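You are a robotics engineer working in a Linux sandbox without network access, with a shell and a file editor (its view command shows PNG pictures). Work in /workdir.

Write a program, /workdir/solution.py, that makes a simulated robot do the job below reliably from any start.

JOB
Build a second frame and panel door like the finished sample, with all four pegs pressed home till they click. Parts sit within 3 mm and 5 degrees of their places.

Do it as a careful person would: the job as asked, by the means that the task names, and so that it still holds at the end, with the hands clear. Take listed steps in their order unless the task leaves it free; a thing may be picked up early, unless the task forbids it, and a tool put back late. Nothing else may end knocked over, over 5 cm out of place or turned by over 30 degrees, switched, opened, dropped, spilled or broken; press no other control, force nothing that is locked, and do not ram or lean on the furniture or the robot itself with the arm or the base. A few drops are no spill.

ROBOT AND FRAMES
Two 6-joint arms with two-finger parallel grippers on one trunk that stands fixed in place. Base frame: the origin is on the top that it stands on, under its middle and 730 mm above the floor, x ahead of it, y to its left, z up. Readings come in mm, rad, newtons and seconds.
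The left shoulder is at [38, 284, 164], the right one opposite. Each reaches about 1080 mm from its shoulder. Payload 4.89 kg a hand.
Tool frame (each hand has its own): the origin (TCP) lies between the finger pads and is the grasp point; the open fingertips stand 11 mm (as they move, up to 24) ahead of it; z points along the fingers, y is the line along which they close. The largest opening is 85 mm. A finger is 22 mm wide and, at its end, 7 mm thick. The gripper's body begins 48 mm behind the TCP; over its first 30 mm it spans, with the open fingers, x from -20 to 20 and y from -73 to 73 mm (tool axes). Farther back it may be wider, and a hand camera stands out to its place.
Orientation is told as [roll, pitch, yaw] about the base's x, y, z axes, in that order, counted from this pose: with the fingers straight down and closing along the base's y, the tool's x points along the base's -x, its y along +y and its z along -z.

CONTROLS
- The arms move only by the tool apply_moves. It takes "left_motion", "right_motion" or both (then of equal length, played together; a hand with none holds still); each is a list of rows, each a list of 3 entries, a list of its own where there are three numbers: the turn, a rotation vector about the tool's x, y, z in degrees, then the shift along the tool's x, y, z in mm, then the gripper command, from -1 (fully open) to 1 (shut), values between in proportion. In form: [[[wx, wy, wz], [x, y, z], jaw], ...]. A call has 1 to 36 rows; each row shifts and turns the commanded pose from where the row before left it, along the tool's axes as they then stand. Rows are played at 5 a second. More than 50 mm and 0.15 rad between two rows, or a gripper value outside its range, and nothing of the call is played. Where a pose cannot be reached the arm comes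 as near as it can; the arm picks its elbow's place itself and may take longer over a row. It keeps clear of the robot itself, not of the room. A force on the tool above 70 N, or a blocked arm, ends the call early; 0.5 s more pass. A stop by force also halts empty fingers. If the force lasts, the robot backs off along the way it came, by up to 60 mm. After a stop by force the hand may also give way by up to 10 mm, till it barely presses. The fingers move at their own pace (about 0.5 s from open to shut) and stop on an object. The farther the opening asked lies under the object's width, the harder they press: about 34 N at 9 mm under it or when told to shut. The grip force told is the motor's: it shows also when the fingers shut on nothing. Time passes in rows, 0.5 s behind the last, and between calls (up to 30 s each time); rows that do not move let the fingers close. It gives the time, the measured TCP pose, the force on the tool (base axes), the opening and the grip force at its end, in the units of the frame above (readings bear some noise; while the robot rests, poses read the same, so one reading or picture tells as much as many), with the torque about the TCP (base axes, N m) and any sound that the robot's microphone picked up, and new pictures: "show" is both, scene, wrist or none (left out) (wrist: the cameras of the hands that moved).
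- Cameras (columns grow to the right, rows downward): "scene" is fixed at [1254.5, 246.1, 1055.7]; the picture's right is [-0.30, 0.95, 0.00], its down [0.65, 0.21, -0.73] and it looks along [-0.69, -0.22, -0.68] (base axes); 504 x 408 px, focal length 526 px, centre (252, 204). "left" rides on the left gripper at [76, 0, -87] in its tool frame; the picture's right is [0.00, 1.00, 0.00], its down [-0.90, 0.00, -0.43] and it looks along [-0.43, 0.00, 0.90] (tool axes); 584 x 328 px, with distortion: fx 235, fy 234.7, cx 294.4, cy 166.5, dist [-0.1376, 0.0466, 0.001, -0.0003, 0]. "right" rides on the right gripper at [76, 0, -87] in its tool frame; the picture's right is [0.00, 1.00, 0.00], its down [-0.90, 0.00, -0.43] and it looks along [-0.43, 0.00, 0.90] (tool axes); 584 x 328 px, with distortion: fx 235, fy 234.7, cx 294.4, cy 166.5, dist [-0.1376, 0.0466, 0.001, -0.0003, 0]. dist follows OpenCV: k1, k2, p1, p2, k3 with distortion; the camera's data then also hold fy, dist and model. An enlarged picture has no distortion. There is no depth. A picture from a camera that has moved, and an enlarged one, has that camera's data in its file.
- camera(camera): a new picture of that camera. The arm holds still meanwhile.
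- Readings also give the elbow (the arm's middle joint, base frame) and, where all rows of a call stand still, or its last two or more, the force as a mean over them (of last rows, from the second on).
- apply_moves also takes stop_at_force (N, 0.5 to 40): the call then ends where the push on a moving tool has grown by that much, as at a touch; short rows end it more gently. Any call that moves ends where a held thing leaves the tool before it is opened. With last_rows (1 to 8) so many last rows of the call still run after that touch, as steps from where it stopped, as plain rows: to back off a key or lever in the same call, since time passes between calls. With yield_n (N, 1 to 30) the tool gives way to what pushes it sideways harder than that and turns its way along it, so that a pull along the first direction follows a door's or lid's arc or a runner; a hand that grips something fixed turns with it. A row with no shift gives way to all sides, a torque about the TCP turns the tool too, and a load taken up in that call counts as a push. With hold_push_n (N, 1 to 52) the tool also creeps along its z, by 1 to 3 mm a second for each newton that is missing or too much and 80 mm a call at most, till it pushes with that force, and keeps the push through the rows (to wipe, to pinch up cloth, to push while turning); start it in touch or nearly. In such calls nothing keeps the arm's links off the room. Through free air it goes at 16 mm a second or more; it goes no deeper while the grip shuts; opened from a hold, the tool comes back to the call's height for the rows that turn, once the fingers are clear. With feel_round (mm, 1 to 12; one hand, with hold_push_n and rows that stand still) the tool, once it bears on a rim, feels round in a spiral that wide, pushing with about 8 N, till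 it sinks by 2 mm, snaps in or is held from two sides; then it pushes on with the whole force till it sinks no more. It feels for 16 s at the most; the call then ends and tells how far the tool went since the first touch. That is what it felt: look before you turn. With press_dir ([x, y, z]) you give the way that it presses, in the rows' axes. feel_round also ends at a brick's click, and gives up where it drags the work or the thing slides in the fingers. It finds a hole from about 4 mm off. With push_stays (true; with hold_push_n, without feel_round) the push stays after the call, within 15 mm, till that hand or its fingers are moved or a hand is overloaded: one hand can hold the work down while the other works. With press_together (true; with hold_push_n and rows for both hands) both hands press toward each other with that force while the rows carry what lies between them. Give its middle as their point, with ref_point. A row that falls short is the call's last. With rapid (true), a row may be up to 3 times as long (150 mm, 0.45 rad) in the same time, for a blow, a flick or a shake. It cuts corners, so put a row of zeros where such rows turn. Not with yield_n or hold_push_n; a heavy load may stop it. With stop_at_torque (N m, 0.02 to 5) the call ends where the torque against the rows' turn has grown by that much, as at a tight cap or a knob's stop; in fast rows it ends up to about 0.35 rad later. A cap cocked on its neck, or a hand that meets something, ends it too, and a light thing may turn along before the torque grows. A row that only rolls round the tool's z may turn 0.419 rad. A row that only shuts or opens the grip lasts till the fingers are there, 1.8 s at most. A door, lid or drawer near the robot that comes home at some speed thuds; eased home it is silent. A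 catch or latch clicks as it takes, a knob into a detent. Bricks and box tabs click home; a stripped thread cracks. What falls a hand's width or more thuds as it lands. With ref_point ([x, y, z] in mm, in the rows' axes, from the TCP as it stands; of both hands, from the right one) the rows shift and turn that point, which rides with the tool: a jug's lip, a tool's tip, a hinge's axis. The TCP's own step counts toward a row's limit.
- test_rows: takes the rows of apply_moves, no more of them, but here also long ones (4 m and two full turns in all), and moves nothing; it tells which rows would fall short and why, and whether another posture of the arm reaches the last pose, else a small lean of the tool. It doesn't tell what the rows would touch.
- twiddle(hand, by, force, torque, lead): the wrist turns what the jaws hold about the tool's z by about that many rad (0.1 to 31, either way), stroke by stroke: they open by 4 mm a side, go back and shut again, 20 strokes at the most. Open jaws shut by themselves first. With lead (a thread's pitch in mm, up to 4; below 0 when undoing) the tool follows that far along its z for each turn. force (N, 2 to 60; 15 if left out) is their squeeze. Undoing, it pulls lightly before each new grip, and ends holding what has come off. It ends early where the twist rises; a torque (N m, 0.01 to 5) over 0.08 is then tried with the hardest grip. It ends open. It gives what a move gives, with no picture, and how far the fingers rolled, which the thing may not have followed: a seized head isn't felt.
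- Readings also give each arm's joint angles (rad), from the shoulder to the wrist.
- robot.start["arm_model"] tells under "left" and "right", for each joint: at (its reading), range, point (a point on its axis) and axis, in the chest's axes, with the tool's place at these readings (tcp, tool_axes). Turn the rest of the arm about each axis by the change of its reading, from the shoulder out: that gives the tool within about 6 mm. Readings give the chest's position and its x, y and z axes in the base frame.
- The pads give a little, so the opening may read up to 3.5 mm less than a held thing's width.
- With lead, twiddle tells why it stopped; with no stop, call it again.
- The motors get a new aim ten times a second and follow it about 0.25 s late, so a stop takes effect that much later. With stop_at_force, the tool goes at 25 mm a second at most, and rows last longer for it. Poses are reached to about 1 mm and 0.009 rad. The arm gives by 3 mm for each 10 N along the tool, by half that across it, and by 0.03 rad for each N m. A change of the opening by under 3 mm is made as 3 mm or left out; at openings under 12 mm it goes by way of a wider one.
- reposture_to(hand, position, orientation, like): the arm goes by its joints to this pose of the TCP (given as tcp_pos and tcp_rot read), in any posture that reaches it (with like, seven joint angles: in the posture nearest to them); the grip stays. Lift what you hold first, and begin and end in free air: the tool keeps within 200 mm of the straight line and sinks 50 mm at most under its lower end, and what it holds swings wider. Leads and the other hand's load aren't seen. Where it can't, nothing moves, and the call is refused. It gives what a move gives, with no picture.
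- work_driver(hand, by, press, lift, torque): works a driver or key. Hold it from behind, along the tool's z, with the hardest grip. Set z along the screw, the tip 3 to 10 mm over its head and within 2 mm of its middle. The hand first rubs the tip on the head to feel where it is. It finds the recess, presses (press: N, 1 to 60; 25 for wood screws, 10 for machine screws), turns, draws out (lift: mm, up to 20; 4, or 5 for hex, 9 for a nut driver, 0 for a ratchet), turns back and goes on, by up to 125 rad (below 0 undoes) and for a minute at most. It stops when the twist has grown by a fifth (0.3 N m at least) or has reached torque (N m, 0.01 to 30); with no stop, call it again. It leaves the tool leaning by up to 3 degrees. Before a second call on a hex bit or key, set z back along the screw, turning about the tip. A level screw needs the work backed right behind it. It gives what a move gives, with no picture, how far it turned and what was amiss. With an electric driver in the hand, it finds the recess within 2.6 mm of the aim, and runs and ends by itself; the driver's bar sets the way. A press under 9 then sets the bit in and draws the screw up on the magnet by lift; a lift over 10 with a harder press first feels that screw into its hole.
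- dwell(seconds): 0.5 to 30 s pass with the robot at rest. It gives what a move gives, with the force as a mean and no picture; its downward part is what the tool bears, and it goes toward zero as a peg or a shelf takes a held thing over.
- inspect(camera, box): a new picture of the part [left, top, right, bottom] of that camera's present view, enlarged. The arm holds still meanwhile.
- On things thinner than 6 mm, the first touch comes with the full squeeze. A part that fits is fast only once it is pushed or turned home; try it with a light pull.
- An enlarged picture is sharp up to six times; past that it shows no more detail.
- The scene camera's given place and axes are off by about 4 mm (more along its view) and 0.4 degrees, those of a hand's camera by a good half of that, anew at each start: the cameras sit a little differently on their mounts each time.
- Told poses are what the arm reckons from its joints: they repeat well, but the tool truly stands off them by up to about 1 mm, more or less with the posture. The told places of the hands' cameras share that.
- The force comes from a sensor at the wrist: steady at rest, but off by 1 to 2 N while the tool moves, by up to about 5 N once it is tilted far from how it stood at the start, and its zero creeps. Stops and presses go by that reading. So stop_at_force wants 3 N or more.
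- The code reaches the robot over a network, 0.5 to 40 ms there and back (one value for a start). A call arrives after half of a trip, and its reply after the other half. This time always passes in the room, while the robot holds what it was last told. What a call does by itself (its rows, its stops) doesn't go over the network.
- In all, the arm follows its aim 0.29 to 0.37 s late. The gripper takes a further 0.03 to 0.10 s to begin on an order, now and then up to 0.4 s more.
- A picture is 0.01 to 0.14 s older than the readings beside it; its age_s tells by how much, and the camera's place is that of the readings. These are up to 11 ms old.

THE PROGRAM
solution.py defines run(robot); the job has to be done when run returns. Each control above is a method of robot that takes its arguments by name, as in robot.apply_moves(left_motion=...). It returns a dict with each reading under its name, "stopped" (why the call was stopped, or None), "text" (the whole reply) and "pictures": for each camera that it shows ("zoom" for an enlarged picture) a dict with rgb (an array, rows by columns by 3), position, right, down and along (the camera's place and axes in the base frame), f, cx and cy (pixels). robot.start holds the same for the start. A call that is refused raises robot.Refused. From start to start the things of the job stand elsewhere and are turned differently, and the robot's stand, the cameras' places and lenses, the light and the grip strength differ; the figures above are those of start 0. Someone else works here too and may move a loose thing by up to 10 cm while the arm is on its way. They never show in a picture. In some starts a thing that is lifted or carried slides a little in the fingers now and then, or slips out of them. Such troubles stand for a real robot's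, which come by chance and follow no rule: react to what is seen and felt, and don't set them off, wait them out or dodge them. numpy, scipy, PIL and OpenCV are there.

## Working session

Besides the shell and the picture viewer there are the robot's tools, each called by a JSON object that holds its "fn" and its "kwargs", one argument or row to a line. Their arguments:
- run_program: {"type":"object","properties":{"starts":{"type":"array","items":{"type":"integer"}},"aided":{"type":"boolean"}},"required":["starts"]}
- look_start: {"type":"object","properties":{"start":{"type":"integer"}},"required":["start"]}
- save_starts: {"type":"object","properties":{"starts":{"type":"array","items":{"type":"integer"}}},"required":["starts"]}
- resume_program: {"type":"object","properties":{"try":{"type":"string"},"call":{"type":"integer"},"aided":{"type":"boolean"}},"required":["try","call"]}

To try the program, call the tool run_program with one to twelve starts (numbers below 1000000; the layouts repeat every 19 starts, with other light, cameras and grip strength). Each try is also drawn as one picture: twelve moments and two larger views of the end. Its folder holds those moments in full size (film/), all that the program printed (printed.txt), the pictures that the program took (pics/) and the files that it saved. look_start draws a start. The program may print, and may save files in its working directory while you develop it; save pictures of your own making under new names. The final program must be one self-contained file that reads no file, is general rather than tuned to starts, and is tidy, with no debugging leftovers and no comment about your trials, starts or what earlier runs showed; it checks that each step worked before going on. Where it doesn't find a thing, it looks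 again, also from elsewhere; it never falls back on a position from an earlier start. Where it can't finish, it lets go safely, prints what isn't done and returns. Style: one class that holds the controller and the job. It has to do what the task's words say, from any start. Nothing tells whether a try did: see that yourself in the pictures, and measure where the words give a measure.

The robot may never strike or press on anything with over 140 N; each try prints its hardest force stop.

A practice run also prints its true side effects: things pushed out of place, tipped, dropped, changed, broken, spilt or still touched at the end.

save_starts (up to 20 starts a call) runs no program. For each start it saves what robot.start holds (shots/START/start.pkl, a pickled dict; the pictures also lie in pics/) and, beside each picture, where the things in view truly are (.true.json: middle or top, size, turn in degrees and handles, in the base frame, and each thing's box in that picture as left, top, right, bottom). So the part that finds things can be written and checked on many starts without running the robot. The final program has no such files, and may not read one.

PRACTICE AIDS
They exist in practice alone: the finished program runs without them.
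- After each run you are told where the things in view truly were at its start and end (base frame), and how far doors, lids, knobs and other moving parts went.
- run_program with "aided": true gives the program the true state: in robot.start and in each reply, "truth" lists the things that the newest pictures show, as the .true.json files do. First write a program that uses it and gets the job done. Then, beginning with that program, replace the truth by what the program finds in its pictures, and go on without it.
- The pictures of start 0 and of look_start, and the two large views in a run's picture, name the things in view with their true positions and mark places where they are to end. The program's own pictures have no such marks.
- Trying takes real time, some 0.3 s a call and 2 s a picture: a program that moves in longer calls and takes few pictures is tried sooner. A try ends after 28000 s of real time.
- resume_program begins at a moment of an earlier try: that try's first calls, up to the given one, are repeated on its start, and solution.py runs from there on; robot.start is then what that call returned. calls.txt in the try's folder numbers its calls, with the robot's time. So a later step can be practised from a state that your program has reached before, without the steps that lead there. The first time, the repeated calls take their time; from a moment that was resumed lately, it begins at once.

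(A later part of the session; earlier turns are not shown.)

```bash
cd /workdir && cat src/20_vision.py
```

```text
    # ------------------------------------------------------------------ pictures

    def make_view(self, hand, picture, pos, rot, opening):
        """Wraps an enlarged picture: colour balanced on the blue board, with the gripper masked."""
        rgb = cv2.GaussianBlur(picture["rgb"].astype(np.float32), (0, 0), 0.8)
        log = np.log(rgb + 6)
        blue = log[..., 2] - log[..., 0] > 0.2
        if blue.mean() > 0.2 and picture["f"] < 400:
            r, g, b = np.median(log[blue][::7], axis=0)
            self.balance[hand] = np.array([g - r - 0.24, 0.0, g - b + 0.22], np.float32)
        told = np.array([picture["right"], picture["down"], picture["along"]], float)
        view = SimpleNamespace(hand=hand, rgb=rgb, log=log + self.balance[hand], f=picture["f"],
                               centre=np.array([picture["cx"], picture["cy"]]) - 0.5,
                               told_eye=np.array(picture["position"], float),
                               told_axes=Rotation.from_matrix(told).as_matrix(),
                               clear=np.ones(rgb.shape[:2], np.uint8))
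        self.remount(view)
        margin = 1.0 if self.mount[hand].any() else 3.0
        for middle, axes, half in self.gripper_boxes(pos, rot, opening):
            self.fill(view.clear, view, self.corners((middle, axes, half + margin)), 0)
        view.dark = self.dark_mask(view)
        return view

    def remount(self, view):
        """Applies the measured error of the camera's mount to the place that the robot told."""
        shift, turn = np.split(self.mount[view.hand], 2)
        view.eye = view.told_eye + shift @ view.told_axes
        view.axes = Rotation.from_rotvec(turn).as_matrix().T @ view.told_axes

    @staticmethod
    def project(view, points):
        local = (points - view.eye) @ view.axes.T
        return view.f * local[..., :2] / np.maximum(local[..., 2:], 1.0) + view.centre

    def rays(self, view, pixels):
        flat = (pixels - view.centre) / view.f
        return self.unit(np.concatenate([flat, np.ones_like(flat[..., :1])], -1) @ view.axes)

    def on_plane(self, view, pixels, height):
        ray = self.rays(view, np.asarray(pixels, float))
        return view.eye + ray * (height - view.eye[2]) / np.minimum(ray[..., 2:], -0.01)

    @staticmethod
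    def sample(image, pixels):
        pixels = pixels.astype(np.float32)
        if pixels.ndim == 2:
            return cv2.remap(image, pixels[None], None, cv2.INTER_LINEAR)[0]
        return cv2.remap(image, pixels, None, cv2.INTER_LINEAR)

    def fill(self, image, view, points, value):
        """Paints the convex outline of these points."""
        outline = np.clip(self.project(view, points), -8000, 8000)
        cv2.fillConvexPoly(image, cv2.convexHull(np.round(outline).astype(np.int32)), value)

    def visible(self, view, points, others):
        """Which points lie in the picture, behind neither the gripper nor one of these things."""
        pixels = self.project(view, points)
        inside = np.all((pixels > 4) & (pixels < np.array(view.clear.shape[::-1]) - 5), axis=1)
        return inside & (self.sample(view.clear, pixels) > 0) & ~self.hidden(points, view.eye, self.boxes(others))

    @staticmethod
    def tinted(log, tint):
        """Where log colours have this tint, and a level that is higher inside such a thing than round it."""
        red, warm = log[..., 0] - log[..., 1], log[..., 0] - log[..., 2]
        if tint == "red":
            return red > 0.31, 1.5 * red
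        if tint == "white":
            return (warm > -0.15) & (warm < 0.29), log[..., 2]
        if tint == "blue":
            return warm < -0.2, -warm
        return (warm > 0.14) & (red < 0.33), log[..., 0]

    # ------------------------------------------------------------------ matching edges

    def edge_table(self, kind):
        """Points along the edges of a kind, with their direction and the two faces that meet there."""
        if kind not in self.edge_tables:
            rows, axes = [], np.eye(3)
            for size in KINDS[kind]["boxes"]:
                for i, j, k in ((0, 1, 2), (1, 0, 2)):
                    count = int(min(size[i] / 2.5, 30 + size[i] / 12))
                    for a, b in itertools.product((-1, 1), repeat=2):
                        base = (a * axes[j] + b * axes[k]) * size / 2
                        for t in np.linspace(3 - size[i] / 2, size[i] / 2 - 3, count):
                            rows.append((base + t * axes[i], axes[i], a * axes[j], b * axes[k], size))
            for hole in KINDS[kind]["holes"]:
                for angle in range(15, 360, 30):
                    ring = self.turned(angle)
                    rows.append((hole + HOLE_RADIUS * ring[:, 0], ring[:, 1], UP, UP, (99, 99, 99)))
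            self.edge_tables[kind] = [np.array(column, float) for column in zip(*rows)]
        return self.edge_tables[kind]

    def box_outline(self, kind, eye, focal):
        """The edges that a part shows to an eye in its own frame, but for those that nearly coincide."""
        points, along, first, second, size = self.edge_table(kind)
        sight = eye - points
        scale = focal / np.sum(sight ** 2, 1)
        narrowest = np.minimum(np.sum(first * sight, 1) * np.sum(np.abs(second) * size, 1),
                               np.sum(second * sight, 1) * np.sum(np.abs(first) * size, 1)) * scale
        outward = first + second
        own = [(np.zeros(3), np.eye(3), np.array(box) / 2) for box in KINDS[kind]["boxes"]]
        keep = ((narrowest <= 0) | (narrowest > 4)) & ~self.hidden(points + 0.05 * outward, eye, own)
        return points[keep], along[keep], outward[keep] * [1, 1, 0.2]

    def peg_outline(self, eye):
        """A peg's outline, seen from an eye in its own frame."""
        axis, slant = np.array([1.0, 0.0, 0.0]), self.unit(eye)[0]
        side = self.unit(np.cross(axis, eye))
        front = np.cross(side, axis)
        stations, radii = np.array(PEG_PROFILE).T
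        rows = []
        for x in np.r_[np.linspace(-14, -5.5, 8), np.linspace(-1.5, 12.5, 11), 14.2, 15.4]:
            for way in (side, -side):
                rows.append((x * axis + np.interp(x, stations, radii) * way, axis - 0.5 * way * (x > 13.3), way))
        for end in (-1, 1):
            x, radius = PEG_PROFILE[np.argmax(end * stations * math.sqrt(1 - slant ** 2) + radii * abs(slant))]
            for angle in np.linspace(-0.8, 0.8, 8):
                spoke = math.copysign(math.cos(angle), -end * slant) * front + math.sin(angle) * side
                rows.append((x * axis + radius * spoke, np.cross(axis, spoke), end * axis))
        points, along, outward = (np.array(column) for column in zip(*rows))
        return points, self.unit(along), 0.3 * outward

    def edge_hits(self, part, view, others, reach):
        """Looks across each visible edge for the step in colour nearest to it, up to reach mm away.

        Gives the model's points, the normals of the planes of sight through the steps, each point's
        distance from its plane, how clear each step is, and whether its edge runs lengthwise.
        """
        eye = (view.eye - part.pos) @ part.rot
        edges = self.peg_outline(eye) if part.kind == "peg" else self.box_outline(part.kind, eye, view.f)
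        points, along, outward = (column @ part.rot.T for column in edges)
        points = points + part.pos
        near = [p for p in others if p is not part and p.kind != "board" and np.linalg.norm(p.pos - part.pos) < 600]
        seam = self.distance(points + outward * [2.5, 2.5, 1] - UP, self.boxes(near)) < 0
        keep = self.visible(view, points + outward, near) & ~seam
        if keep.sum() < 4:
            return np.zeros((0, 3)), np.zeros((0, 3)), np.zeros(0), np.zeros(0), np.zeros(0, bool)
        points, along = points[keep], along[keep]
        pixels = self.project(view, points)
        tangent = self.unit(self.project(view, points + along) - pixels)
        across = tangent[:, ::-1] * [1, -1]
        width = max(reach * view.f / np.median((points - view.eye) @ view.axes[2]), 2.0)
        steps = np.arange(-math.ceil(width) - 2, math.ceil(width) + 3)
        line = pixels[:, None] + steps[None, :, None] * across[:, None]
        profile = sum(self.sample(view.rgb, line + t * tangent[:, None]) for t in (-1.5, 0, 1.5)) / 3
        level = profile.mean(axis=(1, 2))[:, None] + 25
        slope = np.linalg.norm(profile[:, 2:] - profile[:, :-2], axis=2) / level
        before, here, after = slope[:, :-2], slope[:, 1:-1], slope[:, 2:]
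        merit = np.sqrt(here) * ((here >= before) & (here > after)) * np.exp(-0.7 * (steps[2:-2] / width) ** 2)
        merit *= self.sample(view.clear, line[:, 2:-2]) > 0
        pick = np.arange(len(points)), merit.argmax(1)
        bend = np.minimum(before[pick] - 2 * here[pick] + after[pick], -1e-6)
        offset = steps[2:-2][pick[1]] + np.clip(0.5 * (before[pick] - after[pick]) / bend, -0.5, 0.5)
        normals = self.unit(np.cross(self.rays(view, pixels + offset[:, None] * across), along))
        clear = np.clip((here[pick] - 0.03) / 0.07, 0, 1) * (merit[pick] > 0)
        return points, normals, np.sum(normals * (points - view.eye), 1), clear, np.abs(along @ part.rot[:, 0]) > 0.99

    def fit(self, parts, views, others=(), reaches=(5, 3, 2, 1.2, 1.2), free=False, hand=None):
        """Moves the parts (and, if a hand is named, its camera's mount) till their edges match the views.

        Parts keep their height and tilt unless they are free. Each one's support becomes the share of
        its visible edges that match, with more weight on the worse of the lengthwise and crosswise ones.
        """
        scene = list(parts) + list(others)
        moved = np.zeros((len(parts), 6))
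        size = 6 * len(parts) + 6
        first_mount = self.mount[hand] if hand else None
        for reach in reaches:
            system, pull = np.zeros((size, size)), np.zeros(size)
            for n, part in enumerate(parts):
                own = np.r_[6 * n:6 * n + 6, size - 6:size]
                agree, shown = np.zeros(2), np.zeros(2)
                for view in views:
                    points, normals, gaps, clear, lengthwise = self.edge_hits(part, view, scene, reach)
                    weight = clear / (1 + (gaps / (0.35 * reach)) ** 2) ** 2
                    slopes = np.hstack([normals, np.cross(points - part.pos, normals), -normals @ view.axes.T,
                                        -np.cross(points - view.eye, normals) @ view.axes.T])
                    system[np.ix_(own, own)] += slopes.T @ (slopes * weight[:, None])
                    pull[own] -= slopes.T @ (gaps * weight)
                    grain = np.linalg.norm(part.pos - view.eye) / view.f
                    agree += np.bincount(lengthwise, clear * (np.abs(gaps) < max(0.6, 1.3 * grain)), 2)
                    shown += np.bincount(lengthwise, minlength=2)
                overall = agree.sum() / max(shown.sum(), 20)
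                part.support = (overall + np.min((agree + 4 * overall) / (shown + 4))) / 2
                turning = 0.05 * max(KINDS[part.kind]["boxes"][-1]) ** 2
                stiff = np.array([0.2, 0.2, 0.3, 100, 100, turning] if free else [0.3, 0.3, 1e6, 1e10, 1e10, turning])
                system[own[:6], own[:6]] += stiff
                pull[own[:6]] -= stiff * moved[n] * (0.1 if free else 1)
            loose = np.array([0.3] * 3 + [1e5] * 3) if hand else np.full(6, 1e14)
            system[-6:, -6:] += np.diag(loose)
            if hand:
                pull[-6:] -= loose * (self.mount[hand] - first_mount)
            step = np.linalg.solve(system, pull).reshape(-1, 6)
            moved += step[:-1]
            for part, change in zip(parts, step):
                part.pos = part.pos + change[:3]
                part.rot = Rotation.from_rotvec(change[3:]).as_matrix() @ part.rot
            if hand:
                self.mount[hand] = self.mount[hand] + step[-1]
                for view in views:
                    self.remount(view)
        return parts[0]

    def best_fit(self, part, views, others, reaches):
        """A fitted copy of a part. A neighbouring edge can hold a fit back, so a poor one is tried from all round."""
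        best = self.fit([self.copy(part)], views, others, reaches)
        for x, y, yaw in NUDGES if 0.15 < best.support < 0.8 and part.kind in WOODEN else ():
            nudged = self.new_part(part.kind, part.pos + part.rot @ [x, y, 0], self.turned(yaw) @ part.rot)
            if self.fit([nudged], views, others, (2.5, 2, 1.5, 1, reaches[-1])).support > best.support + 0.02:
                best = nudged
            if best.support > 0.9:
                break
        return best

    # ------------------------------------------------------------------ finding parts

    def outline_maps(self, views, tint, height, middle, reach, cell):
        """Seen from above at this height: the inward flow over a tint's edges, and where the tint lies."""
        xs, ys = (np.arange(-(r // cell), r // cell + 1) * cell + m for m, r in zip(middle, reach))
        grid = np.stack(np.broadcast_arrays(xs[None], ys[:, None], height), -1)
        total = np.zeros((3,) + grid.shape[:2], np.float32)
        count = np.zeros(grid.shape[:2], np.float32)
        for view in views:
            pixels = self.project(view, grid)
            seen = cv2.erode(self.sample(view.clear, pixels), np.ones((5, 5), np.uint8)).astype(np.float32)
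            inside, level = self.tinted(self.sample(view.log, pixels), tint)
            slope = np.array(np.gradient(cv2.GaussianBlur(level, (0, 0), 0.9)))
            slope /= np.maximum(np.hypot(*slope), 0.07)
            total += seen * np.concatenate([slope, inside[None]])
            count += seen
        total /= np.maximum(count, 1)
        flow = -(np.gradient(total[0], axis=0) + np.gradient(total[1], axis=1))
        return cv2.GaussianBlur(flow, (0, 0), 0.7), total[2]

    def candidates(self, views, kind, middle, reach, most, lift=0.0, on_edge=False):
        """The best places for a part of this kind, this far over the board, by its outline and colour."""
        cell, spec = 5.0 if kind == "board" else 2.0, KINDS[kind]
        shapes = spec["boxes"][-1:] if kind == "panel" else spec["boxes"]
        if on_edge:
            shapes = [(length, height, width) for length, width, height in shapes]
        top = spec["mid"] + shapes[0][2] / 2 + lift
        flow, inside = self.outline_maps(views, spec["tint"], top, middle, reach, cell)
        sizes = [(round(length / cell), round(width / cell)) for length, width, _ in shapes]
        perimeter = 2 * (sizes[-1][0] + sizes[0][1])
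        centre = (np.array(flow.shape[::-1]) - 1) / 2
        found = []
        for yaw in np.arange(-90, 90, 0.5 if kind == "board" else 2.0):
            warp = cv2.getRotationMatrix2D(centre, yaw, 1.0)
            span = np.abs(warp[:, :2]) @ centre
            warp[:, 2] += span - centre
            canvas = tuple(int(2 * s) + 1 for s in span)
            turned = cv2.warpAffine(flow, warp, canvas)
            score = sum(cv2.boxFilter(turned, -1, size, normalize=False) for size in sizes)
            if len(sizes) == 2:
                score -= cv2.boxFilter(turned, -1, (sizes[0][0], sizes[1][1]), normalize=False)
            filled = cv2.boxFilter(cv2.warpAffine(inside, warp, canvas), -1, sizes[0])
            score *= np.minimum(filled / {"sample": 0.6, "board": 0.4}.get(kind, 0.9), 1) ** 2 / perimeter
            for _ in range(most):
                _, best, _, spot = cv2.minMaxLoc(score)
                xy = middle + ((np.array(spot) - 0.5 * (1 - np.array(sizes[0]) % 2) - span) @ warp[:, :2]) * cell
                found.append((best, xy, yaw))
                cv2.circle(score, spot, 12, 0.0, -1)
        kept = []
        for best, xy, yaw in sorted(found, key=lambda entry: -entry[0]):
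            if best > 0.2 and len(kept) < most and all(np.linalg.norm(xy - p.pos[:2]) > 24 for p in kept):
                kept.append(self.part_at(kind, xy, yaw))
        return kept

    def settle(self, guess, views, others):
        """The pose of a part near this guess: flat if that explains the views, else tilted."""
        turns = (0, 180) if guess.kind == "stile" else (0,)
        flats = [self.fit([self.part_at(guess.kind, guess.pos, self.heading(guess) + turn)], views, others)
                 for turn in turns]
        best = max(flats, key=lambda part: part.support)
        if best.support < 0.75:
            best = max((self.best_fit(flat, views, others, (1.2,)) for flat in flats), key=lambda part: part.support)
        if best.support < 0.75 and guess.kind in WOODEN:
            tilts = []
            for flat, lean in itertools.product(flats, ((0, 0), (18, 0), (-18, 0), (0, 7), (0, -7))):
                part = self.copy(flat)
                part.rot = flat.rot @ Rotation.from_euler("xy", lean, degrees=True).as_matrix()
                tilts.append(self.fit([part], views, others, (7, 6, 5, 4, 3, 2, 1.5, 1.2, 1.2), free=True))
            leaning = max(tilts, key=lambda part: part.support)
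            if leaning.support > best.support + 0.1 and leaning.pos[2] > 8:
                return leaning
        return best

    def overlaps(self, part, others):
        """Whether a good share of this part lies where one of the others is."""
        return np.mean(self.distance(self.footprint(part), self.boxes(others)) < 0) > 0.3

    def find(self, views, kinds, wanted, middle, reach, known):
        """The best supported parts of these look-alike kinds that do not lie where a known thing is."""
        found = []
        ranked = itertools.zip_longest(*(self.candidates(views, kind, middle, reach, wanted + 6) for kind in kinds))
        for guess in filter(None, itertools.chain(*ranked)):
            if not self.overlaps(guess, list(known) + [part for part in found if part.support > 0.65]):
                fits = [self.settle(self.part_at(kind, guess.pos, self.heading(guess)), views, known) for kind in kinds]
                found.append(max(fits, key=lambda part: part.support))
                if sum(part.support > 0.65 for part in found) >= wanted:
                    break
        kept = []
        for part in sorted(found, key=lambda part: -part.support):
            if part.support > 0.45 and len(kept) < wanted and not self.overlaps(part, list(known) + kept):
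                kept.append(part)
        return kept

    def unexplained(self, view, known):
        """A copy of a view in which the edges of these things are masked."""
        clear = view.clear.copy()
        for thing in known:
            points = self.box_outline(thing.kind, (view.eye - thing.pos) @ thing.rot, view.f)[0]
            for pixel in np.clip(self.project(view, thing.pos + points @ thing.rot.T), -8000, 8000):
                cv2.circle(clear, np.round(pixel).astype(int).tolist(), 3, 0, -1)
        return SimpleNamespace(**{**vars(view), "clear": clear})

    def find_fallen(self, views, kind, middle, reach, known):
        """Poses for a part of this kind that lies on known things or stands on its edge."""
        postures = [(5, 0, 0), (20, 0, 0)] + [(5, 0, 180), (20, 0, 180)] * (kind == "stile")     # lift, roll and turn
        postures += [(15, 90, 0)] * (kind != "panel")
        found = []
        for view, (lift, roll, turn) in itertools.product(views, postures):
            for guess in self.candidates([view], kind, middle, reach, 6, lift, roll > 0):
                guess.rot = guess.rot @ Rotation.from_euler("zx", [turn, roll], degrees=True).as_matrix()
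                part = self.resting(guess, known)
                if not self.is_flat(part):
                    found.append(self.fit([part], views, known, (8, 7, 6, 5, 4, 3, 2, 1.5, 1.2), free=True))
        return found

    def find_fence(self, views, board, others):
        """The white strip that crosses the board near its middle."""
        def whiteness(fence):
            grid = np.array(list(itertools.product(np.linspace(-128, 128, 20), np.linspace(-6.5, 6.5, 7), [2.7])))
            top, total, count = fence.pos + grid @ fence.rot.T, 0.0, 100
            for view in views:
                white, level = self.tinted(self.sample(view.log, self.project(view, top)), "white")
                total += np.sum(white * np.exp(level) * self.visible(view, top, others))
                count += self.visible(view, top, []).sum()
            return total / count

        guess = max((self.beside(board, "fence", 0, y, 0) for y in range(-170, 170, 3)), key=whiteness)
        fits = [self.fit([self.beside(guess, "fence", 0, y, 0)], views, others) for y in (0, -4, 4)]
        return max(fits, key=lambda fence: fence.support * whiteness(fence))

    def groove_contrast(self, rail, view, side, others):
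        """How sharply a groove's lips show on one side of a rail; None if that side is hidden."""
        along, heights = np.meshgrid(np.linspace(-55, 55, 45), np.arange(-7, 7.1, 0.5))
        local = np.stack([along, np.full_like(along, side * 22.7), heights], -1)
        points = rail.pos + local @ rail.rot.T
        seen = self.visible(view, points.reshape(-1, 3), others).reshape(along.shape)[heights[:, 0] > -5].all(axis=0)
        if seen.sum() < 10:
            return None
        profile = np.median(self.sample(view.log, self.project(view, points))[:, seen].mean(axis=2), axis=1)
        step, middles = np.abs(profile[3:] - profile[:-3]), heights[3:, 0] - 0.75
        return step[np.abs(middles - 3.5) < 2].max() + step[np.abs(middles + 3.5) < 1.5].max()

    # ------------------------------------------------------------------ finding pegs

    @staticmethod
    def brush(view, radius):
        """A round kernel of about this radius on the board."""
        size = 2 * round(radius * view.f / (view.eye[2] - BOARD_TOP)) + 1
        return cv2.getStructuringElement(cv2.MORPH_ELLIPSE, (size, size))

    def dark_mask(self, view):
        """Where a picture has the dark, reddish brown of the pegs; shadows are bluer or yellower."""
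        log = cv2.GaussianBlur(view.log, (0, 0), max(0.3, 0.5 * view.f / (view.eye[2] - BOARD_TOP)))
        red, green, blue = np.moveaxis(log, -1, 0)
        dark = blue < np.percentile(np.where(red - green > 0.33, red - 0.3, blue)[view.clear > 0], 70) - 0.35
        brown = dark & (red - 2 * green + blue > 0.025) & (red - green > -0.02) & (red - green < 0.33)
        return cv2.morphologyEx(brown.astype(np.uint8), cv2.MORPH_CLOSE, self.brush(view, 1.5)) & view.clear

    def dark_spots(self, view, others):
        """The dark patches of about a peg's size that no known thing explains, the likeliest first."""
        mask = view.dark.copy()
        for part in others:
            if part.kind in ("sample", "peg"):
                middle, rot, half = self.boxes([part])[0]
                self.fill(mask, view, self.corners((middle, rot, half + [1, 1, 15 if part.kind == "sample" else 1])), 0)
            for hole in KINDS[part.kind]["holes"]:
                self.fill(mask, view, self.corners((part.pos + part.rot @ hole, part.rot, np.array([5.0, 5.0, 0]))), 0)
        scale = view.f / (view.eye[2] - BOARD_TOP)
        brush, wood = self.brush(view, 2.2), self.boxes(part for part in others if part.kind in WOODEN)
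        count, labels = cv2.connectedComponents(cv2.morphologyEx(mask, cv2.MORPH_OPEN, brush))
        spots = []
        for label in range(1, count):
            patch = (labels == label).astype(np.uint8)
            pixels = np.argwhere(patch)[:, ::-1]
            area = len(pixels) / scale ** 2
            if 50 < area < 1200:
                points = self.on_plane(view, pixels, PART_TOP + 4)
                on_wood = np.mean(self.distance(points - 14 * UP, wood) < 1) > 0.8
                points = points if on_wood else self.on_plane(view, pixels, KINDS["peg"]["mid"])
                spreads, ways = np.linalg.eigh(np.cov(points[:, :2].T))
                rim = cv2.dilate(patch, brush) > cv2.dilate(patch, None)
                contrast = np.median(view.log[rim], axis=0) - np.median(view.log[patch > 0], axis=0)
                contrast = max(contrast[0], 0.25) if on_wood else contrast[2]
                behind = self.hidden(points, view.eye, wood).mean()
                merit = contrast * min(area / 200, 1) * min(11 ** 2 / spreads[1], 1) * (1 - 0.6 * behind)
                spots.append(SimpleNamespace(pos=points.mean(axis=0), eye=view.eye, merit=merit,
                                             yaw=math.degrees(math.atan2(ways[1, 1], ways[0, 1]))))
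        return sorted(spots, key=lambda spot: -spot.merit)

    def peg_cover(self, peg, views, others):
        """The share of a peg's visible body that the pictures show dark."""
        rings = [(x, r * math.cos(a), r * math.sin(a)) for x in np.linspace(-15, 14, 14)
                 for r, a in ((0, 0), (2.5, 0), (2.5, 1.6), (2.5, 3.1), (2.5, 4.7))]
        points = peg.pos + np.array(rings) @ peg.rot.T
        dark = [self.sample(view.dark, self.project(view, points))[self.visible(view, points, others)]
                for view in views]
        return np.concatenate(dark).sum() / max(sum(map(len, dark)), 15 * len(views))

    def stored_pegs(self, views, others):
        """The pegs that stand in the holes of the block, as far as slanting views show them."""
        found = []
        blocks = [thing for thing in others if thing.kind == "block"]
        for block, hole in itertools.product(blocks, KINDS["block"]["holes"]):
            peg = self.new_part("peg", block.pos + block.rot @ hole + 2.4 * UP, self.turned(0, 90))
            showing = [view for view in views if self.visible(view, peg.pos[None] + 16 * UP, others)[0]
                       and self.unit(view.eye - peg.pos)[2] < 0.975]
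            if showing and self.peg_cover(peg, showing, others) > 0.75:
                found.append(self.fit([peg], showing, others, (2, 1.5, 1)))
        return [peg for peg in found if peg.support > 0.6]

    def settle_peg(self, spot, views, others):
        """The pose of the peg that makes this dark patch: lying, leaning or standing. None if there is none."""
        ray = self.unit(spot.pos - spot.eye)
        best = None
        ends = (0, 180)
        stages = [itertools.product((15.4, 4.4), ends, [3], [0]),
                  itertools.product((11.0, 19.0), ends, (-25, 25), [0]),
                  itertools.product((28.0, 40.0), [0], (90, -90), [0]),
                  itertools.product((29.4, 37.4), ends, [3], [0]),
                  itertools.product([15.4], (-25, 0, 25, 155, 180, 205), [3], (-13, 13))]
        for stage in stages:
            for height, turn, slope, shift in stage:
                rot = self.turned(spot.yaw + turn, slope)
                shown = height + (7 if abs(slope) == 90 else 0)
                pos = spot.pos + ray * (shown - spot.pos[2]) / ray[2] + (height - shown) * UP + shift * rot[:, 0]
                peg = self.fit([self.new_part("peg", pos, rot)], views, others, (5, 4, 3, 2, 1.5, 1, 0.8), free=True)
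                peg.rot = self.turned(self.heading(peg), self.slope(peg))
                peg.support *= self.peg_cover(peg, views, others) ** 2 * (peg.pos[2] > 1)
                if best is None or peg.support > best.support:
                    best = peg
            if best.support > 0.8:
                break
        return self.rested(best, views, others) if best.support > 0.45 else None

    def rested(self, peg, views, others):
        """Sets a measured peg down on the table, the board or a part, where that is what it lies on."""
        outside = np.max(np.abs((peg.pos - self.board.pos) @ self.board.rot)[:2] - [175, 530])
        floors = [0.0] * int(outside > -17) + [BOARD_TOP] * int(outside < 17)
        if self.distance(peg.pos * [1, 1, 0] + PART_MID * UP, self.boxes(p for p in others if p.kind in WOODEN)) < 0:
            floors += [PART_MID + 3, PART_TOP]
        for slope in (PEG_SLOPE, self.slope(peg)):
            height = min((floor + self.peg_height(slope) for floor in floors), key=lambda z: abs(z - peg.pos[2]))
            if abs(height - peg.pos[2]) < 7 and abs(slope - self.slope(peg)) < 16:
                lying = self.new_part("peg", [*peg.pos[:2], height], self.turned(self.heading(peg), slope))
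                self.fit([lying], views, others, (3, 2, 1.5, 1))
                if abs(slope - self.slope(peg)) < 5 or lying.support > peg.support - 0.12:
                    peg.pos, peg.rot = lying.pos, lying.rot
                    break
        return peg
```

```bash
cd /workdir && cat src/30_arm.py
```

```text
    # ------------------------------------------------------------------ the arms

    def tool(self, yaw, pitch=0.0):
        """The tool's axes: a positive pitch swings the fingers toward the camera's side."""
        return self.turned(yaw, pitch) @ FINGERS_DOWN

    def pose(self, hand):
        rot = Rotation.from_euler("xyz", self.reply[f"{hand}_tcp_rot"]).as_matrix() @ FINGERS_DOWN
        return np.array(self.reply[f"{hand}_tcp_pos"], float), rot

    def opening(self):
        return self.reply[f"{self.hand}_opening"]

    def reach(self, hand, pos, rot):
        """What the arm has to spare at this pose (below zero if it must not go there), and its wrist's roll."""
        base, side = self.base[hand], SIDE[hand]
        x, y, z = (pos - 242 * rot[:, 2] - base).tolist()
        radius = math.hypot(x, y)
        if radius < 200:
            return -999.0, 0.0
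        bearing = math.atan2(y, x) + side * math.asin(134 / radius)
        cos, sin = math.cos(bearing), math.sin(bearing)
        lean = math.atan2(rot[0, 2] * cos + rot[1, 2] * sin, -rot[2, 2])
        out, up = x * cos + y * sin - 100 * math.cos(lean), z - 100 * math.sin(lean)
        span = math.hypot(out, up)
        if not 130 < span < 810:
            return -999.0, 0.0
        lift = math.atan2(up, out) + math.acos((425 ** 2 + span ** 2 - 392 ** 2) / (850 * span))
        elbow = base[0] + 425 * math.cos(lift) * cos + min(0.0, 138 * side * sin)
        link = np.array([cos * math.cos(lean), sin * math.cos(lean), math.sin(lean)]) @ rot
        roll = math.degrees(math.atan2(-link[1], -link[0]))
        spare = min(810 - span, elbow - ELBOW_LIMIT, base[2] + up - 130, 3 * (168 - abs(roll)),
                    math.hypot(*(pos - base)[:2]) - 150, base[0] + x - WRIST_LIMIT)
        return spare, roll

    def tall_things(self):
        """Boxes round the arms' feet, the post, the parked hand and the rack beyond the board's left end."""
        square = np.eye(3)
        tall = [(base * [1, 1, 0], square, np.array([68, 68, 230])) for base in self.base.values()]
        tall.append((np.zeros(3), square, np.array([35, 35, 900])))
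        tall += [(self.aim[hand][0] + 170 * UP, square, np.array([110, 110, 200]))
                 for hand in self.parked if hand != self.hand]
        if self.board:
            tall.append((self.board.pos + self.board.rot @ [-160, 870, 0], self.board.rot, np.array([52, 300, 215])))
        return tall

    @staticmethod
    def box_points(boxes, count):
        grid = np.array(list(itertools.product(np.linspace(-1, 1, count), repeat=3)))
        return np.vstack([middle + (grid * half) @ rot.T for middle, rot, half in boxes])

    @classmethod
    @functools.lru_cache(maxsize=64)
    def hand_points(cls, opening):
        """Points over the fingers, and over the rest of the hand with its camera, in the tool's frame."""
        boxes = cls.gripper_boxes(np.zeros(3), np.eye(3), opening)
        behind = [(np.array(middle), np.eye(3), np.array(half))
                  for middle, half in (((81, 0, -98), (26, 24, 24)), ((0, 0, -190), (40, 40, 110)))]
        return cls.box_points(boxes[:4], 5), cls.box_points(boxes[4:] + behind, 4)

    @staticmethod
    def between(start, goal, step, whole_turns=0, bulge=0.0, timing=0):
        """Poses from one pose to another; the turn comes early (timing 1), evenly (0) or late (-1)."""
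        (first, axes), (last, end_axes) = start, goal
        change = axes.T @ end_axes
        tip = np.cross(UP, change[:, 2])
        swing = tip * math.acos(min(1.0, change[2, 2])) / max(np.linalg.norm(tip), 1e-9)
        twist = (Rotation.from_rotvec(-swing) * Rotation.from_matrix(change)).as_rotvec()[2] + 2 * math.pi * whole_turns
        count = math.ceil(max((np.linalg.norm(last - first) + 3 * bulge) / step,
                              (1 + abs(timing)) * (np.linalg.norm(swing) + abs(twist)) / 0.14, 1))
        shares = np.arange(1, count + 1)[:, None] / count
        turns = shares + timing * shares * (1 - shares)
        rots = axes @ (Rotation.from_rotvec(turns * swing) * Rotation.from_rotvec(turns * twist * UP)).as_matrix()
        return list(zip(first + shares * (last - first) + np.sin(math.pi * shares) * [bulge, 0, 0], rots))

    def route(self, hand, start, goal, cargo=None):
        """Poses through free air that keep the arm, the hand and its cargo (points in its frame) clear; or None.

        A cargo is not swung out over the table's edge.
        """
        points = self.hand_points(self.jaw[hand])[1][::3]
        points = points if cargo is None else np.vstack([points, cargo])
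        tall = self.tall_things()
        allowed = min([12.0] + [self.distance(pos + points @ rot.T, tall).min() - 2 for pos, rot in (start, goal)])
        spare, roll = self.reach(hand, *start)
        farthest = math.inf if cargo is None else max(start[0][0], goal[0][0], 470) + 10
        for bulge, timing, turns in itertools.product((0, 60, 130), (0, -1, 1), (0, 1, -1)):
            poses = self.between(start, goal, 45 if cargo is None else 32, turns, bulge, timing)
            spares, rolls = np.array([self.reach(hand, *pose) for pose in poses]).T
            if (spares.min() > min(-15.0, spare - 1) and np.abs(np.diff(rolls, prepend=roll)).max() < 90
                    and all(pos[0] < farthest and self.distance(pos + points @ rot.T, tall).min() > allowed
                            for pos, rot in poses)):
                return poses
        return None

    def rows(self, poses):
        pos, rot = self.aim[self.hand]
        rows = []
        for new_pos, new_rot in poses:
            turn = np.degrees(Rotation.from_matrix(rot.T @ new_rot).as_rotvec())
            rows.append([turn.tolist(), ((new_pos - pos) @ rot).tolist(), 1 - 2 * self.jaw[self.hand] / 85])
            pos, rot = new_pos, new_rot
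        return rows

    def unobstructed(self, legs):
        """Whether the robot itself lets the working hand pass through these lists of poses."""
        stride = sum(map(len, legs)) // (36 - len(legs)) + 1
        rows = self.rows([pose for leg in legs for pose in leg[::-stride][::-1]])
        return "fall short" not in self.robot.test_rows(**{f"{self.hand}_motion": rows})["text"]

    def send(self, rows, **options):
        self.reply = self.robot.apply_moves(**{f"{self.hand}_motion": rows}, **options)
        self.clicks += any(sound in self.reply["text"] for sound in ("snap", "click"))
        if self.reply["stopped"]:
            self.aim[self.hand] = self.pose(self.hand)

    def play(self, poses, **options):
        """Takes the working hand through these poses. Tells whether it got to the end unstopped."""
        self.parked.discard(self.hand)
        rows = self.rows(poses + poses[-1:])
        for first in range(0, len(rows), 36):
            self.send(rows[first:first + 36], **options)
            if self.reply["stopped"]:
                return False
        self.aim[self.hand] = poses[-1]
        return True

    def follow(self, poses):
        """Plays poses through free air, where nothing should stop the hand."""
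        if not self.play(poses):
            raise RuntimeError(f"a move was stopped: {self.reply['stopped']}")
        pos, rot = self.pose(self.hand)
        miss = max(np.linalg.norm(pos - poses[-1][0]), 2 * self.angle_between(rot, poses[-1][1]))
        if miss > 2.5:
            self.aim[self.hand] = pos, rot
        if miss > 22:
            raise RuntimeError("the arm fell short")

    def move(self, pos, rot=None, step=25.0):
        start = self.aim[self.hand]
        self.follow(self.between(start, (pos, start[1] if rot is None else rot), step))

    def feel(self, pos, force, rot=None, step=2.0):
        """Moves straight on till it gets there or the push has grown by this force. Tells whether it got there."""
        start = self.aim[self.hand]
        return self.play(self.between(start, (pos, start[1] if rot is None else rot), step), stop_at_force=force)

    def press(self, force, shift=(0, 0, 0)):
        """Presses down with this force while moving by this shift."""
        pos, rot = start = self.aim[self.hand]
        self.play([start] * 5 + self.between(start, (pos + shift, rot), 2.5), hold_push_n=force)

    def ease_off(self):
        """Lifts the hand off what it has pressed on. Gives the height that it had."""
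        pos, rot = self.aim[self.hand] = self.pose(self.hand)
        self.play(self.between((pos, rot), (pos + 35 * UP, rot), 7.0))
        self.aim[self.hand] = self.pose(self.hand)
        self.rise()
        return pos[2]

    def trim(self, pos, rot):
        """Goes to a pose nearby, and takes out what the arm misses it by."""
        self.move(pos, rot)
        for _ in range(2):
            here = self.pose(self.hand)
            if np.linalg.norm(here[0] - pos) < 0.4 and self.angle_between(here[1], rot) < 0.25:
                break
            self.aim[self.hand] = here
            self.move(pos, rot)

    def set_jaw(self, opening):
        self.jaw[self.hand] = min(opening, 85.0)
        self.send(self.rows([self.aim[self.hand]]))

    def close_on(self, width):
        """Grips a thing of this width. The jaws halt just short of a broad one, so that they do not strike it."""
        if width > 20:
            self.set_jaw(width + 1.5)
        self.set_jaw(max(width - 12, 0))
        if self.reply["stopped"]:
            self.set_jaw(self.jaw[self.hand])

    def rise(self):
        pos = self.aim[self.hand][0]
        if pos[2] < CLEAR_HEIGHT - 1:
            self.move(np.array([pos[0], pos[1], CLEAR_HEIGHT]), step=15.0)

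    def travel(self, hand, pos, rot, then=()):
        """Takes a hand through free air to this pose, if it can get there and along the legs that follow."""
        self.use(hand)
        self.rise()
        if not self.load:
            self.jaw[hand] = 85.0
        start, cargo = self.aim[hand], self.load and self.load.points
        hub = np.array([430.0, 90.0 * SIDE[hand], 110.0 if self.load else 150.0])
        low = np.minimum(start[0], [np.inf, np.inf, 150.0]), start[1]
        for lead, stops in itertools.product(([], [low]), ([], [(hub, rot)], [(hub, start[1])])):
            stops = [start, *lead, *stops, (pos, rot)]
            legs = [self.route(hand, first, second, cargo) for first, second in zip(stops, stops[1:])]
            if None not in legs and self.unobstructed(legs + list(then)):
                self.follow(sum(legs, []))
                return True
        return False

    def park(self):
        """Lifts the working hand high out of the other one's way."""
        hand, side = self.hand, SIDE[self.hand]
        if hand not in self.parked:
            if not self.travel(hand, np.array([190.0, 90.0 * side, 640.0]), self.tool(-47 * side)):
                raise RuntimeError("there is no way to the resting place")
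            self.parked.add(hand)

    def use(self, hand):
        if hand != self.hand:
            self.park()
            self.hand = hand

    # ------------------------------------------------------------------ looking

    def lens_of(self, hand, picture):
        """A hand camera's data, with its place and axes in the tool's frame."""
        pos, rot = self.pose(hand)
        return SimpleNamespace(place=(picture["position"] - pos) @ rot,
                               axes=np.array([picture["right"], picture["down"], picture["along"]]) @ rot,
                               f=picture["f"], centre=np.array([picture["cx"], picture["cy"]]),
                               dist=picture["dist"][:2], size=np.array(picture["rgb"].shape[1::-1]))

    def raw_pixels(self, hand, pos, rot, points):
        """Where points fall in the hand camera's own, distorted picture."""
        lens = self.lens[hand]
        local = ((points - pos) @ rot - lens.place) @ lens.axes.T
        flat = local[:, :2] / np.maximum(local[:, 2:], 1.0)
        square = np.minimum(np.sum(flat ** 2, axis=1, keepdims=True), 3.0)
        return lens.centre + lens.f * flat * (1 + lens.dist[0] * square + lens.dist[1] * square ** 2)

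    def snap(self, points, border=10.0):
        """An enlarged picture from the working hand that frames these points."""
        hand, size = self.hand, self.lens[self.hand].size
        pos, rot = self.pose(hand)
        padded = np.vstack([points + border * np.array([x, y, 0]) for x in (-1, 1) for y in (-1, 1)])
        pixels = np.clip(self.raw_pixels(hand, pos, rot, padded), 0, size)
        low, high = pixels.min(axis=0), pixels.max(axis=0)
        half = size / 2 * np.clip(np.max((high - low) / size), 0.2, 1.0)
        middle = np.clip((low + high) / 2, half, size - half)
        box = [round(float(edge)) for edge in (*(middle - half), *(middle + half))]
        picture = self.robot.inspect(camera=hand, box=box)["pictures"]["zoom"]
        return self.make_view(hand, picture, pos, rot, min(self.opening(), 85.0))

    def look(self, points, offset, hands=HANDS, border=10.0):
        """A view of these points from about this offset from their middle."""
        middle = (points.min(axis=0) + points.max(axis=0)) / 2
        options = []
        for hand in hands:
            roll_now = self.reach(hand, *self.aim[hand])[1]
            for yaw, pitch, shift in itertools.product(range(-180, 180, 30), (-12, 0, 13, 26, 42), (0, 50, 110)):
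                rot = self.tool(yaw, pitch)
                pos = middle + offset + [shift, 0, 0] - rot @ self.lens[hand].place
                spare, roll = self.reach(hand, pos, rot)
                if spare > 0 and pos[2] >= CLEAR_HEIGHT:
                    pixels = self.raw_pixels(hand, pos, rot, points) / self.lens[hand].size
                    outside = np.maximum(np.abs(pixels - [0.5, 0.35]) - [0.33, 0.3], 0).sum(axis=1).mean()
                    cost = 150 * outside + abs(roll - roll_now) / 90 + shift / 10 + 4 * (hand != self.hand)
                    options.append((cost + 10 / (spare + 5), hand, pos, rot))
        for _, hand, pos, rot in sorted(options, key=lambda option: option[0])[:25]:
            if self.clearance(pos, rot, 85.0, self.tall_things())[1] > 15 and self.travel(hand, pos, rot):
                return self.snap(points, border)
        raise RuntimeError("there is no place to look from")
```

```bash
cd /workdir && cat src/40_scene.py
```

```text
    # ------------------------------------------------------------------ keeping track of things

    def others(self, *parts):
        return [thing for thing in self.things if all(thing is not part for part in parts)]

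    def loose(self, *kinds):
        return [thing for thing in self.things if thing.kind in kinds and not thing.fitted]

    def joined(self, part):
        """Whether a wooden part is stuck into another, or another into it."""
        return any(self.distance(self.footprint(first), self.boxes([second])).min() < -3.5
                   for other in self.others(part) if other.kind in WOODEN
                   for first, second in ((part, other), (other, part)))

    def unfit(self, part):
        """Takes a part off the list of those in place, and with the first stile all the others."""
        gone = list(self.door.values()) if self.door.get("first stile") is part else [part]
        self.door = {slot: thing for slot, thing in self.door.items() if self.without([thing], gone)}
        for thing in gone:
            thing.fitted = False

    def sweep(self, hand):
        """Four views from above that cover this hand's half of the table."""
        views, rot = [], self.tool(0, 25.5)
        for x, y in ((520, 110), (520, 390), (420, 380), (360, 110)):
            eye = np.array([x, SIDE[hand] * y, 430.0])
            if self.travel(hand, eye - rot @ self.lens[hand].place, rot):
                views.append(self.snap(eye * [1, 1, 0] + np.array([[-300, -250, 0], [80, 250, 0]]), 0.0))
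        return views

    def find_wooden(self, views, known):
        """The door's parts that these views show and that are not known yet."""
        found = []
        for kinds, count in ((["stile"], 2), (["wide rail", "narrow rail"], 3), (["panel"], 2)):
            wanted = count - sum(thing.kind in kinds for thing in known)
            if wanted:
                found += self.find(views, kinds, wanted, *TABLE, known + found)
        return found

    def calibrate(self, views):
        """Measures how the working hand's camera sits, from views all round the parts that it has seen."""
        hand = self.hand
        handy = np.array([430.0, SIDE[hand] * 200.0, 0.0])
        seen = self.find(views, ["sample"], 1, *TABLE, []) if hand == "right" else []
        seen += self.find_wooden(views, seen)
        good = [self.part_at(part.kind, part.pos, self.heading(part)) for part in seen if part.kind in WOODEN]
        seen = [part for part in seen if part.kind not in WOODEN] + good
        if good:
            self.fit(good, views, self.without(seen, good), (7, 5, 4, 3, 2, 1.5), hand=hand)
        good = [part for part in good if part.support > 0.65]
        if not good:
            self.mount[hand] = np.zeros(6)
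            raise RuntimeError("no part shows clearly")
        middle = min(good, key=lambda part: np.linalg.norm(part.pos - handy)).pos
        middle = handy + np.clip(middle - handy, [-30, -120, 0], [60, 120, 0])
        region = middle + np.array(list(itertools.product((-130, 130), (-130, 130), [PART_MID])))
        around = []
        for yaw, pitch, height in CALIBRATION_POSES:
            if self.travel(hand, middle + height * UP, self.tool(yaw - 20 * SIDE[hand], pitch)):
                around.append(self.snap(region, 0.0))
        good = [part for part in good if np.linalg.norm(part.pos - middle) < 260] or good
        self.fit(good, around, self.without(seen, good), (7, 6, 5, 4, 3, 2, 1.5, 1.2), hand=hand)
        good = [part for part in good if part.support > 0.6]
        if len(around) < 4 or not good:
            self.mount[hand] = np.zeros(6)
            raise RuntimeError("the camera could not be calibrated")
        self.fit(good, around, self.without(seen, good), (1.2, 1, 0.8), hand=hand)

    @staticmethod
    def without(things, these):
        return [thing for thing in things if all(thing is not one for one in these)]

    def survey(self):
        """Looks over the whole table and finds whatever is not where it was last seen."""
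        views = []
        for hand in sorted(HANDS, key=lambda hand: hand != self.hand):
            own = self.sweep(hand)
            if not self.mount[hand].any():
                self.calibrate(own)
                for view in own:
                    self.remount(view)
            views += own
        for part in self.loose(*WOODEN):
            self.refit(part, views)
        known = self.others(*self.loose("peg"))
        for kind in ("sample", "block"):
            if not any(thing.kind == kind for thing in known):
                known += self.find(views, [kind], 1, *TABLE, [])
        known += self.find_wooden(views, [thing for thing in known if thing.kind != "board"])
        if not self.board:
            boards = self.candidates(views, "board", TABLE[0], (330, 800), 1)
            if not boards:
                raise RuntimeError("the board is not to be seen")
            board = self.fit(boards, views, (), (8, 5, 3, 2))
            self.fence = self.find_fence(views, board, known)
            across = (self.fence.pos - board.pos) @ board.rot[:, 1]
            self.board = self.beside(board, "board", 0, across - FENCE_OFFSET, 0)
            self.fence = self.beside(self.board, "fence", 0, FENCE_OFFSET, 0)
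            known += [self.board, self.fence]
        self.things = known
        self.complete_parts()
        self.add_pegs(views)

    def views_round(self, place):
        """Two views of the patch round a place."""
        patch = np.array([*place[:2], PART_MID]) + np.array(list(itertools.product((-170, 170), (-200, 200), [0])))
        return [self.look(patch, np.array([x, y, 350]), border=0.0) for x, y in ((-15, -55), (55, 55))]

    def find_near(self, kind, place, views, known, guesses=()):
        """The part of this kind that the views round a place show, however it lies; or None."""
        masked = [self.unexplained(view, [thing for thing in known if thing.kind != "peg"]) for view in views]

        def proven(parts):
            parts = [self.fit([part], masked, known, (1.2,), free=not self.is_flat(part)) for part in parts]
            return [part for part in parts if part.support > 0.58 and not self.overlaps(part, known)]

        found = proven(self.find(views, [kind], 1, place[:2], (260, 260), known)
                       + [self.best_fit(guess, views, known, (5, 3, 2, 1.2)) for guess in guesses])
        if not any(part.support > 0.8 and self.is_flat(part) for part in found):
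            found += proven(self.find_fallen(views, kind, place[:2], (260, 260), known))
        return max(found, key=lambda part: part.support, default=None)

    def lacking(self):
        return [kind for kind, count in PARTS_LIST.items() if sum(thing.kind == kind for thing in self.things) < count]

    def search_parts(self, place):
        """Looks round a place for the wooden parts that are not known."""
        views = self.views_round(place) if self.lacking() else []
        for kind in self.lacking():
            self.things += filter(None, [self.find_near(kind, place, views, self.things)])

    def complete_parts(self):
        """Takes a closer look at the parts that have shown poorly, and searches for those that have not shown."""
        doubtful = [part for part in self.loose(*WOODEN) if part.support < 0.7]
        if self.fall is not None:
            self.search_parts(self.fall)
        for part in reversed(doubtful):
            self.attempt(functools.partial(self.relocate, part))
        for y, x in itertools.product((0, 200, -200, 400, -400), (-60, 80)):
            self.search_parts(self.board.pos + [x, y, 0])
        if self.lacking():
            raise RuntimeError(f"a {self.lacking()[0]} is not to be seen")

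    def add_pegs(self, views):
        """Notes the pegs that these views show, as far as some are missing."""
        wanted = 4 - sum(thing.kind == "peg" for thing in self.things)
        self.things += self.stored_pegs(views, self.things)[:wanted]
        spots = sorted((spot for view in views for spot in self.dark_spots(view, self.things)), key=lambda s: -s.merit)
        tried = []
        for spot in spots:
            x, y, _ = (spot.pos - self.board.pos) @ self.board.rot
            near = [peg.pos for peg in self.things if peg.kind == "peg"]
            if len(near) == 4 or len(tried) == 10 or spot.merit < 0.12:
                break
            fresh = all(np.linalg.norm((spot.pos - pos)[:2]) > 12 for pos in near + tried)
            if fresh and -340 < x < 200 and abs(y) < 550:
                tried.append(spot.pos)
                showing = [view for view in views if self.visible(view, spot.pos[None], [])[0]]
                peg = showing and self.settle_peg(spot, showing, self.things)
                if peg and all(np.linalg.norm(peg.pos - pos) > 8 for pos in near):
                    self.things.append(peg)

    def search_pegs(self):
        """Looks along the board from over its back edge and its middle, till a loose peg is known."""
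        for x, y in itertools.product((-150, 0, 130, -260), (-220, -60, 100, -380, 300, 460)):
            patch = self.board.pos + np.array([[x - 90, y - 100, 6], [x + 90, y + 100, 6]]) @ self.board.rot.T
            views = []
            for offset in ([-30, 40, 250], [10, -40, 250]):
                try:
                    views.append(self.look(patch, np.array(offset)))
                except RuntimeError:
                    continue
            self.add_pegs(views)
            if self.loose("peg"):
                return
        raise RuntimeError("no peg is to be seen")

    def refit(self, part, views, reaches=(4, 2.5, 1.5, 1, 1)):
        """Corrects a thing's pose from these views, if it is about where it was. Tells whether it is."""
        trial = self.best_fit(part, views, self.others(part), reaches)
        if part.kind == "peg":
            trial.support *= self.peg_cover(trial, views, self.others(part))
        part.support = trial.support
        if trial.support > 0.55:
            part.pos, part.rot = trial.pos, trial.rot
        return trial.support > 0.55

    def refit_round(self, part, views):
        """Corrects the poses of the things next to a part, but for the door's."""
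        for thing in self.others(part, *self.door.values()):
            if thing.kind != "peg" and self.distance(self.footprint(part), self.boxes([thing])).min() < 45:
                self.refit(thing, views, (2.5, 1.5, 1))

    def peg_views(self, peg, reach, height):
        """Two views of the patch round a peg, from the sides where it is least hidden."""
        patch = peg.pos + np.array([[-reach, -reach, 0], [reach, reach, 0]])
        sides = [height * (0.3 * self.turned(self.heading(peg) + turn)[:, 0] + UP) for turn in range(0, 360, 45)]
        body = peg.pos + np.outer(np.linspace(-14, 14, 5), peg.rot[:, 0])
        blocked = [self.hidden(body, peg.pos + side, self.boxes(self.others(peg))).sum() for side in sides]
        first, second = min(itertools.combinations(range(8), 2), key=lambda pair: blocked[pair[0]] + blocked[pair[1]]
                            - abs((sides[pair[0]] - sides[pair[1]]) @ peg.rot[:, 1]) / 50)
        return [self.look(patch, sides[first], HANDS, 16.0), self.look(patch, sides[second], [self.hand], 16.0)]

    def match_peg(self, peg, views):
        """The peg in these views that is likeliest to be this one; or None."""
        others = self.others(peg)
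        for stored in self.stored_pegs(views, others):
            if np.linalg.norm(stored.pos - peg.pos) < 15:
                return stored
        spots = [spot for view in views for spot in self.dark_spots(view, others)]
        spots.sort(key=lambda spot: np.linalg.norm(spot.pos - peg.pos) / 60 - spot.merit)
        best, best_merit = None, 0.0
        for spot in [SimpleNamespace(pos=peg.pos, eye=views[0].eye, yaw=self.heading(peg))] + spots[:3]:
            found = self.settle_peg(spot, views, others)
            if found and all(np.linalg.norm(found.pos - thing.pos) > 7 for thing in others):
                merit = found.support - (0.45 if np.linalg.norm(found.pos - peg.pos) < 20 else 0.62)
                if merit > best_merit:
                    best, best_merit = found, merit
            if best_merit > 0.35:
                break
        return best

    def examine_peg(self, peg):
        """Measures a peg and its neighbours, also if they have rolled or been moved."""
        for reach, height in ((16, 175), (120, 260)):
            views = self.peg_views(peg, reach, height)
            self.refit_round(peg, views)
            found = self.match_peg(peg, views)
            if found:
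                peg.pos, peg.rot, peg.support = found.pos, found.rot, found.support
                shown = [other for other in self.without(self.loose("peg"), [peg])
                         if all(self.visible(view, self.extent([other]), []).all() for view in views)]
                self.things = self.others(*(other for other in shown if not self.refit(other, views)))
                return self.add_pegs(views)
        self.things = self.others(peg)
        raise RuntimeError("a peg is not where it was seen")

    def relocate(self, part):
        """Finds a part again that is no longer quite where it was."""
        if part.hole:
            return self.inspect_door()
        if part.kind == "peg":
            return self.examine_peg(part)
        found = self.find_near(part.kind, part.pos, self.views_round(part.pos), self.others(part), [part])
        if not found:
            self.unfit(part)
            self.things = self.others(part)
            raise RuntimeError(f"a {part.kind} is not where it was seen")
        parallel = found.rot[:, 0] @ part.rot[:, 0]
        if part.kind != "stile" and parallel < 0:
            found.rot = found.rot @ self.turned(180)
        part.sided = found.sided or part.sided and abs(parallel) > 0.95 and np.linalg.norm(found.pos - part.pos) < 20
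        part.pos, part.rot, part.support = found.pos, found.rot, found.support

    def confirm(self, part):
        """Measures a part from where the hand is. Tells whether it is still about where it was."""
        if part.hole:
            part.pos[:2] = self.measure_hole(part.hole)[:2]
            return True
        views = [self.snap(self.extent([part]), 16.0)]
        self.refit_round(part, views)
        if part.kind == "peg" and self.unit(views[0].eye - part.pos)[2] < 0.78:
            return self.peg_cover(part, views, self.others(part)) > 0.6     # too slanting a view to measure by
        if self.refit(part, views) and part.support > 0.7:
            return True
        if part.kind != "peg":
            others = self.others(part)
            trial = self.settle(self.fit([self.copy(part)], views, others, (12, 9, 6)), views, others)
            if trial.support > max(part.support, 0.6):
                if part.kind != "stile" and trial.rot[:, 0] @ part.rot[:, 0] < 0:
                    trial.rot = trial.rot @ self.turned(180)
                part.pos, part.rot, part.support = trial.pos, trial.rot, trial.support
        return part.support > 0.55

    def find_groove(self, rail):
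        """Looks at both sides of a wide rail, and turns its frame so that the groove faces +y."""
        contrasts = []
        for side in (1, -1):
            view = self.look(self.corners(self.boxes([rail])[0]), side * 125 * rail.rot[:, 1] + 185 * UP)
            if not self.refit(rail, [view]):
                return self.relocate(rail)
            contrasts.append(self.groove_contrast(rail, view, side, self.others(rail)))
        if None not in contrasts and max(contrasts) > 1.8 * min(contrasts):
            rail.rot = rail.rot @ self.turned(0 if contrasts[0] > contrasts[1] else 180)
            rail.sided = True
```

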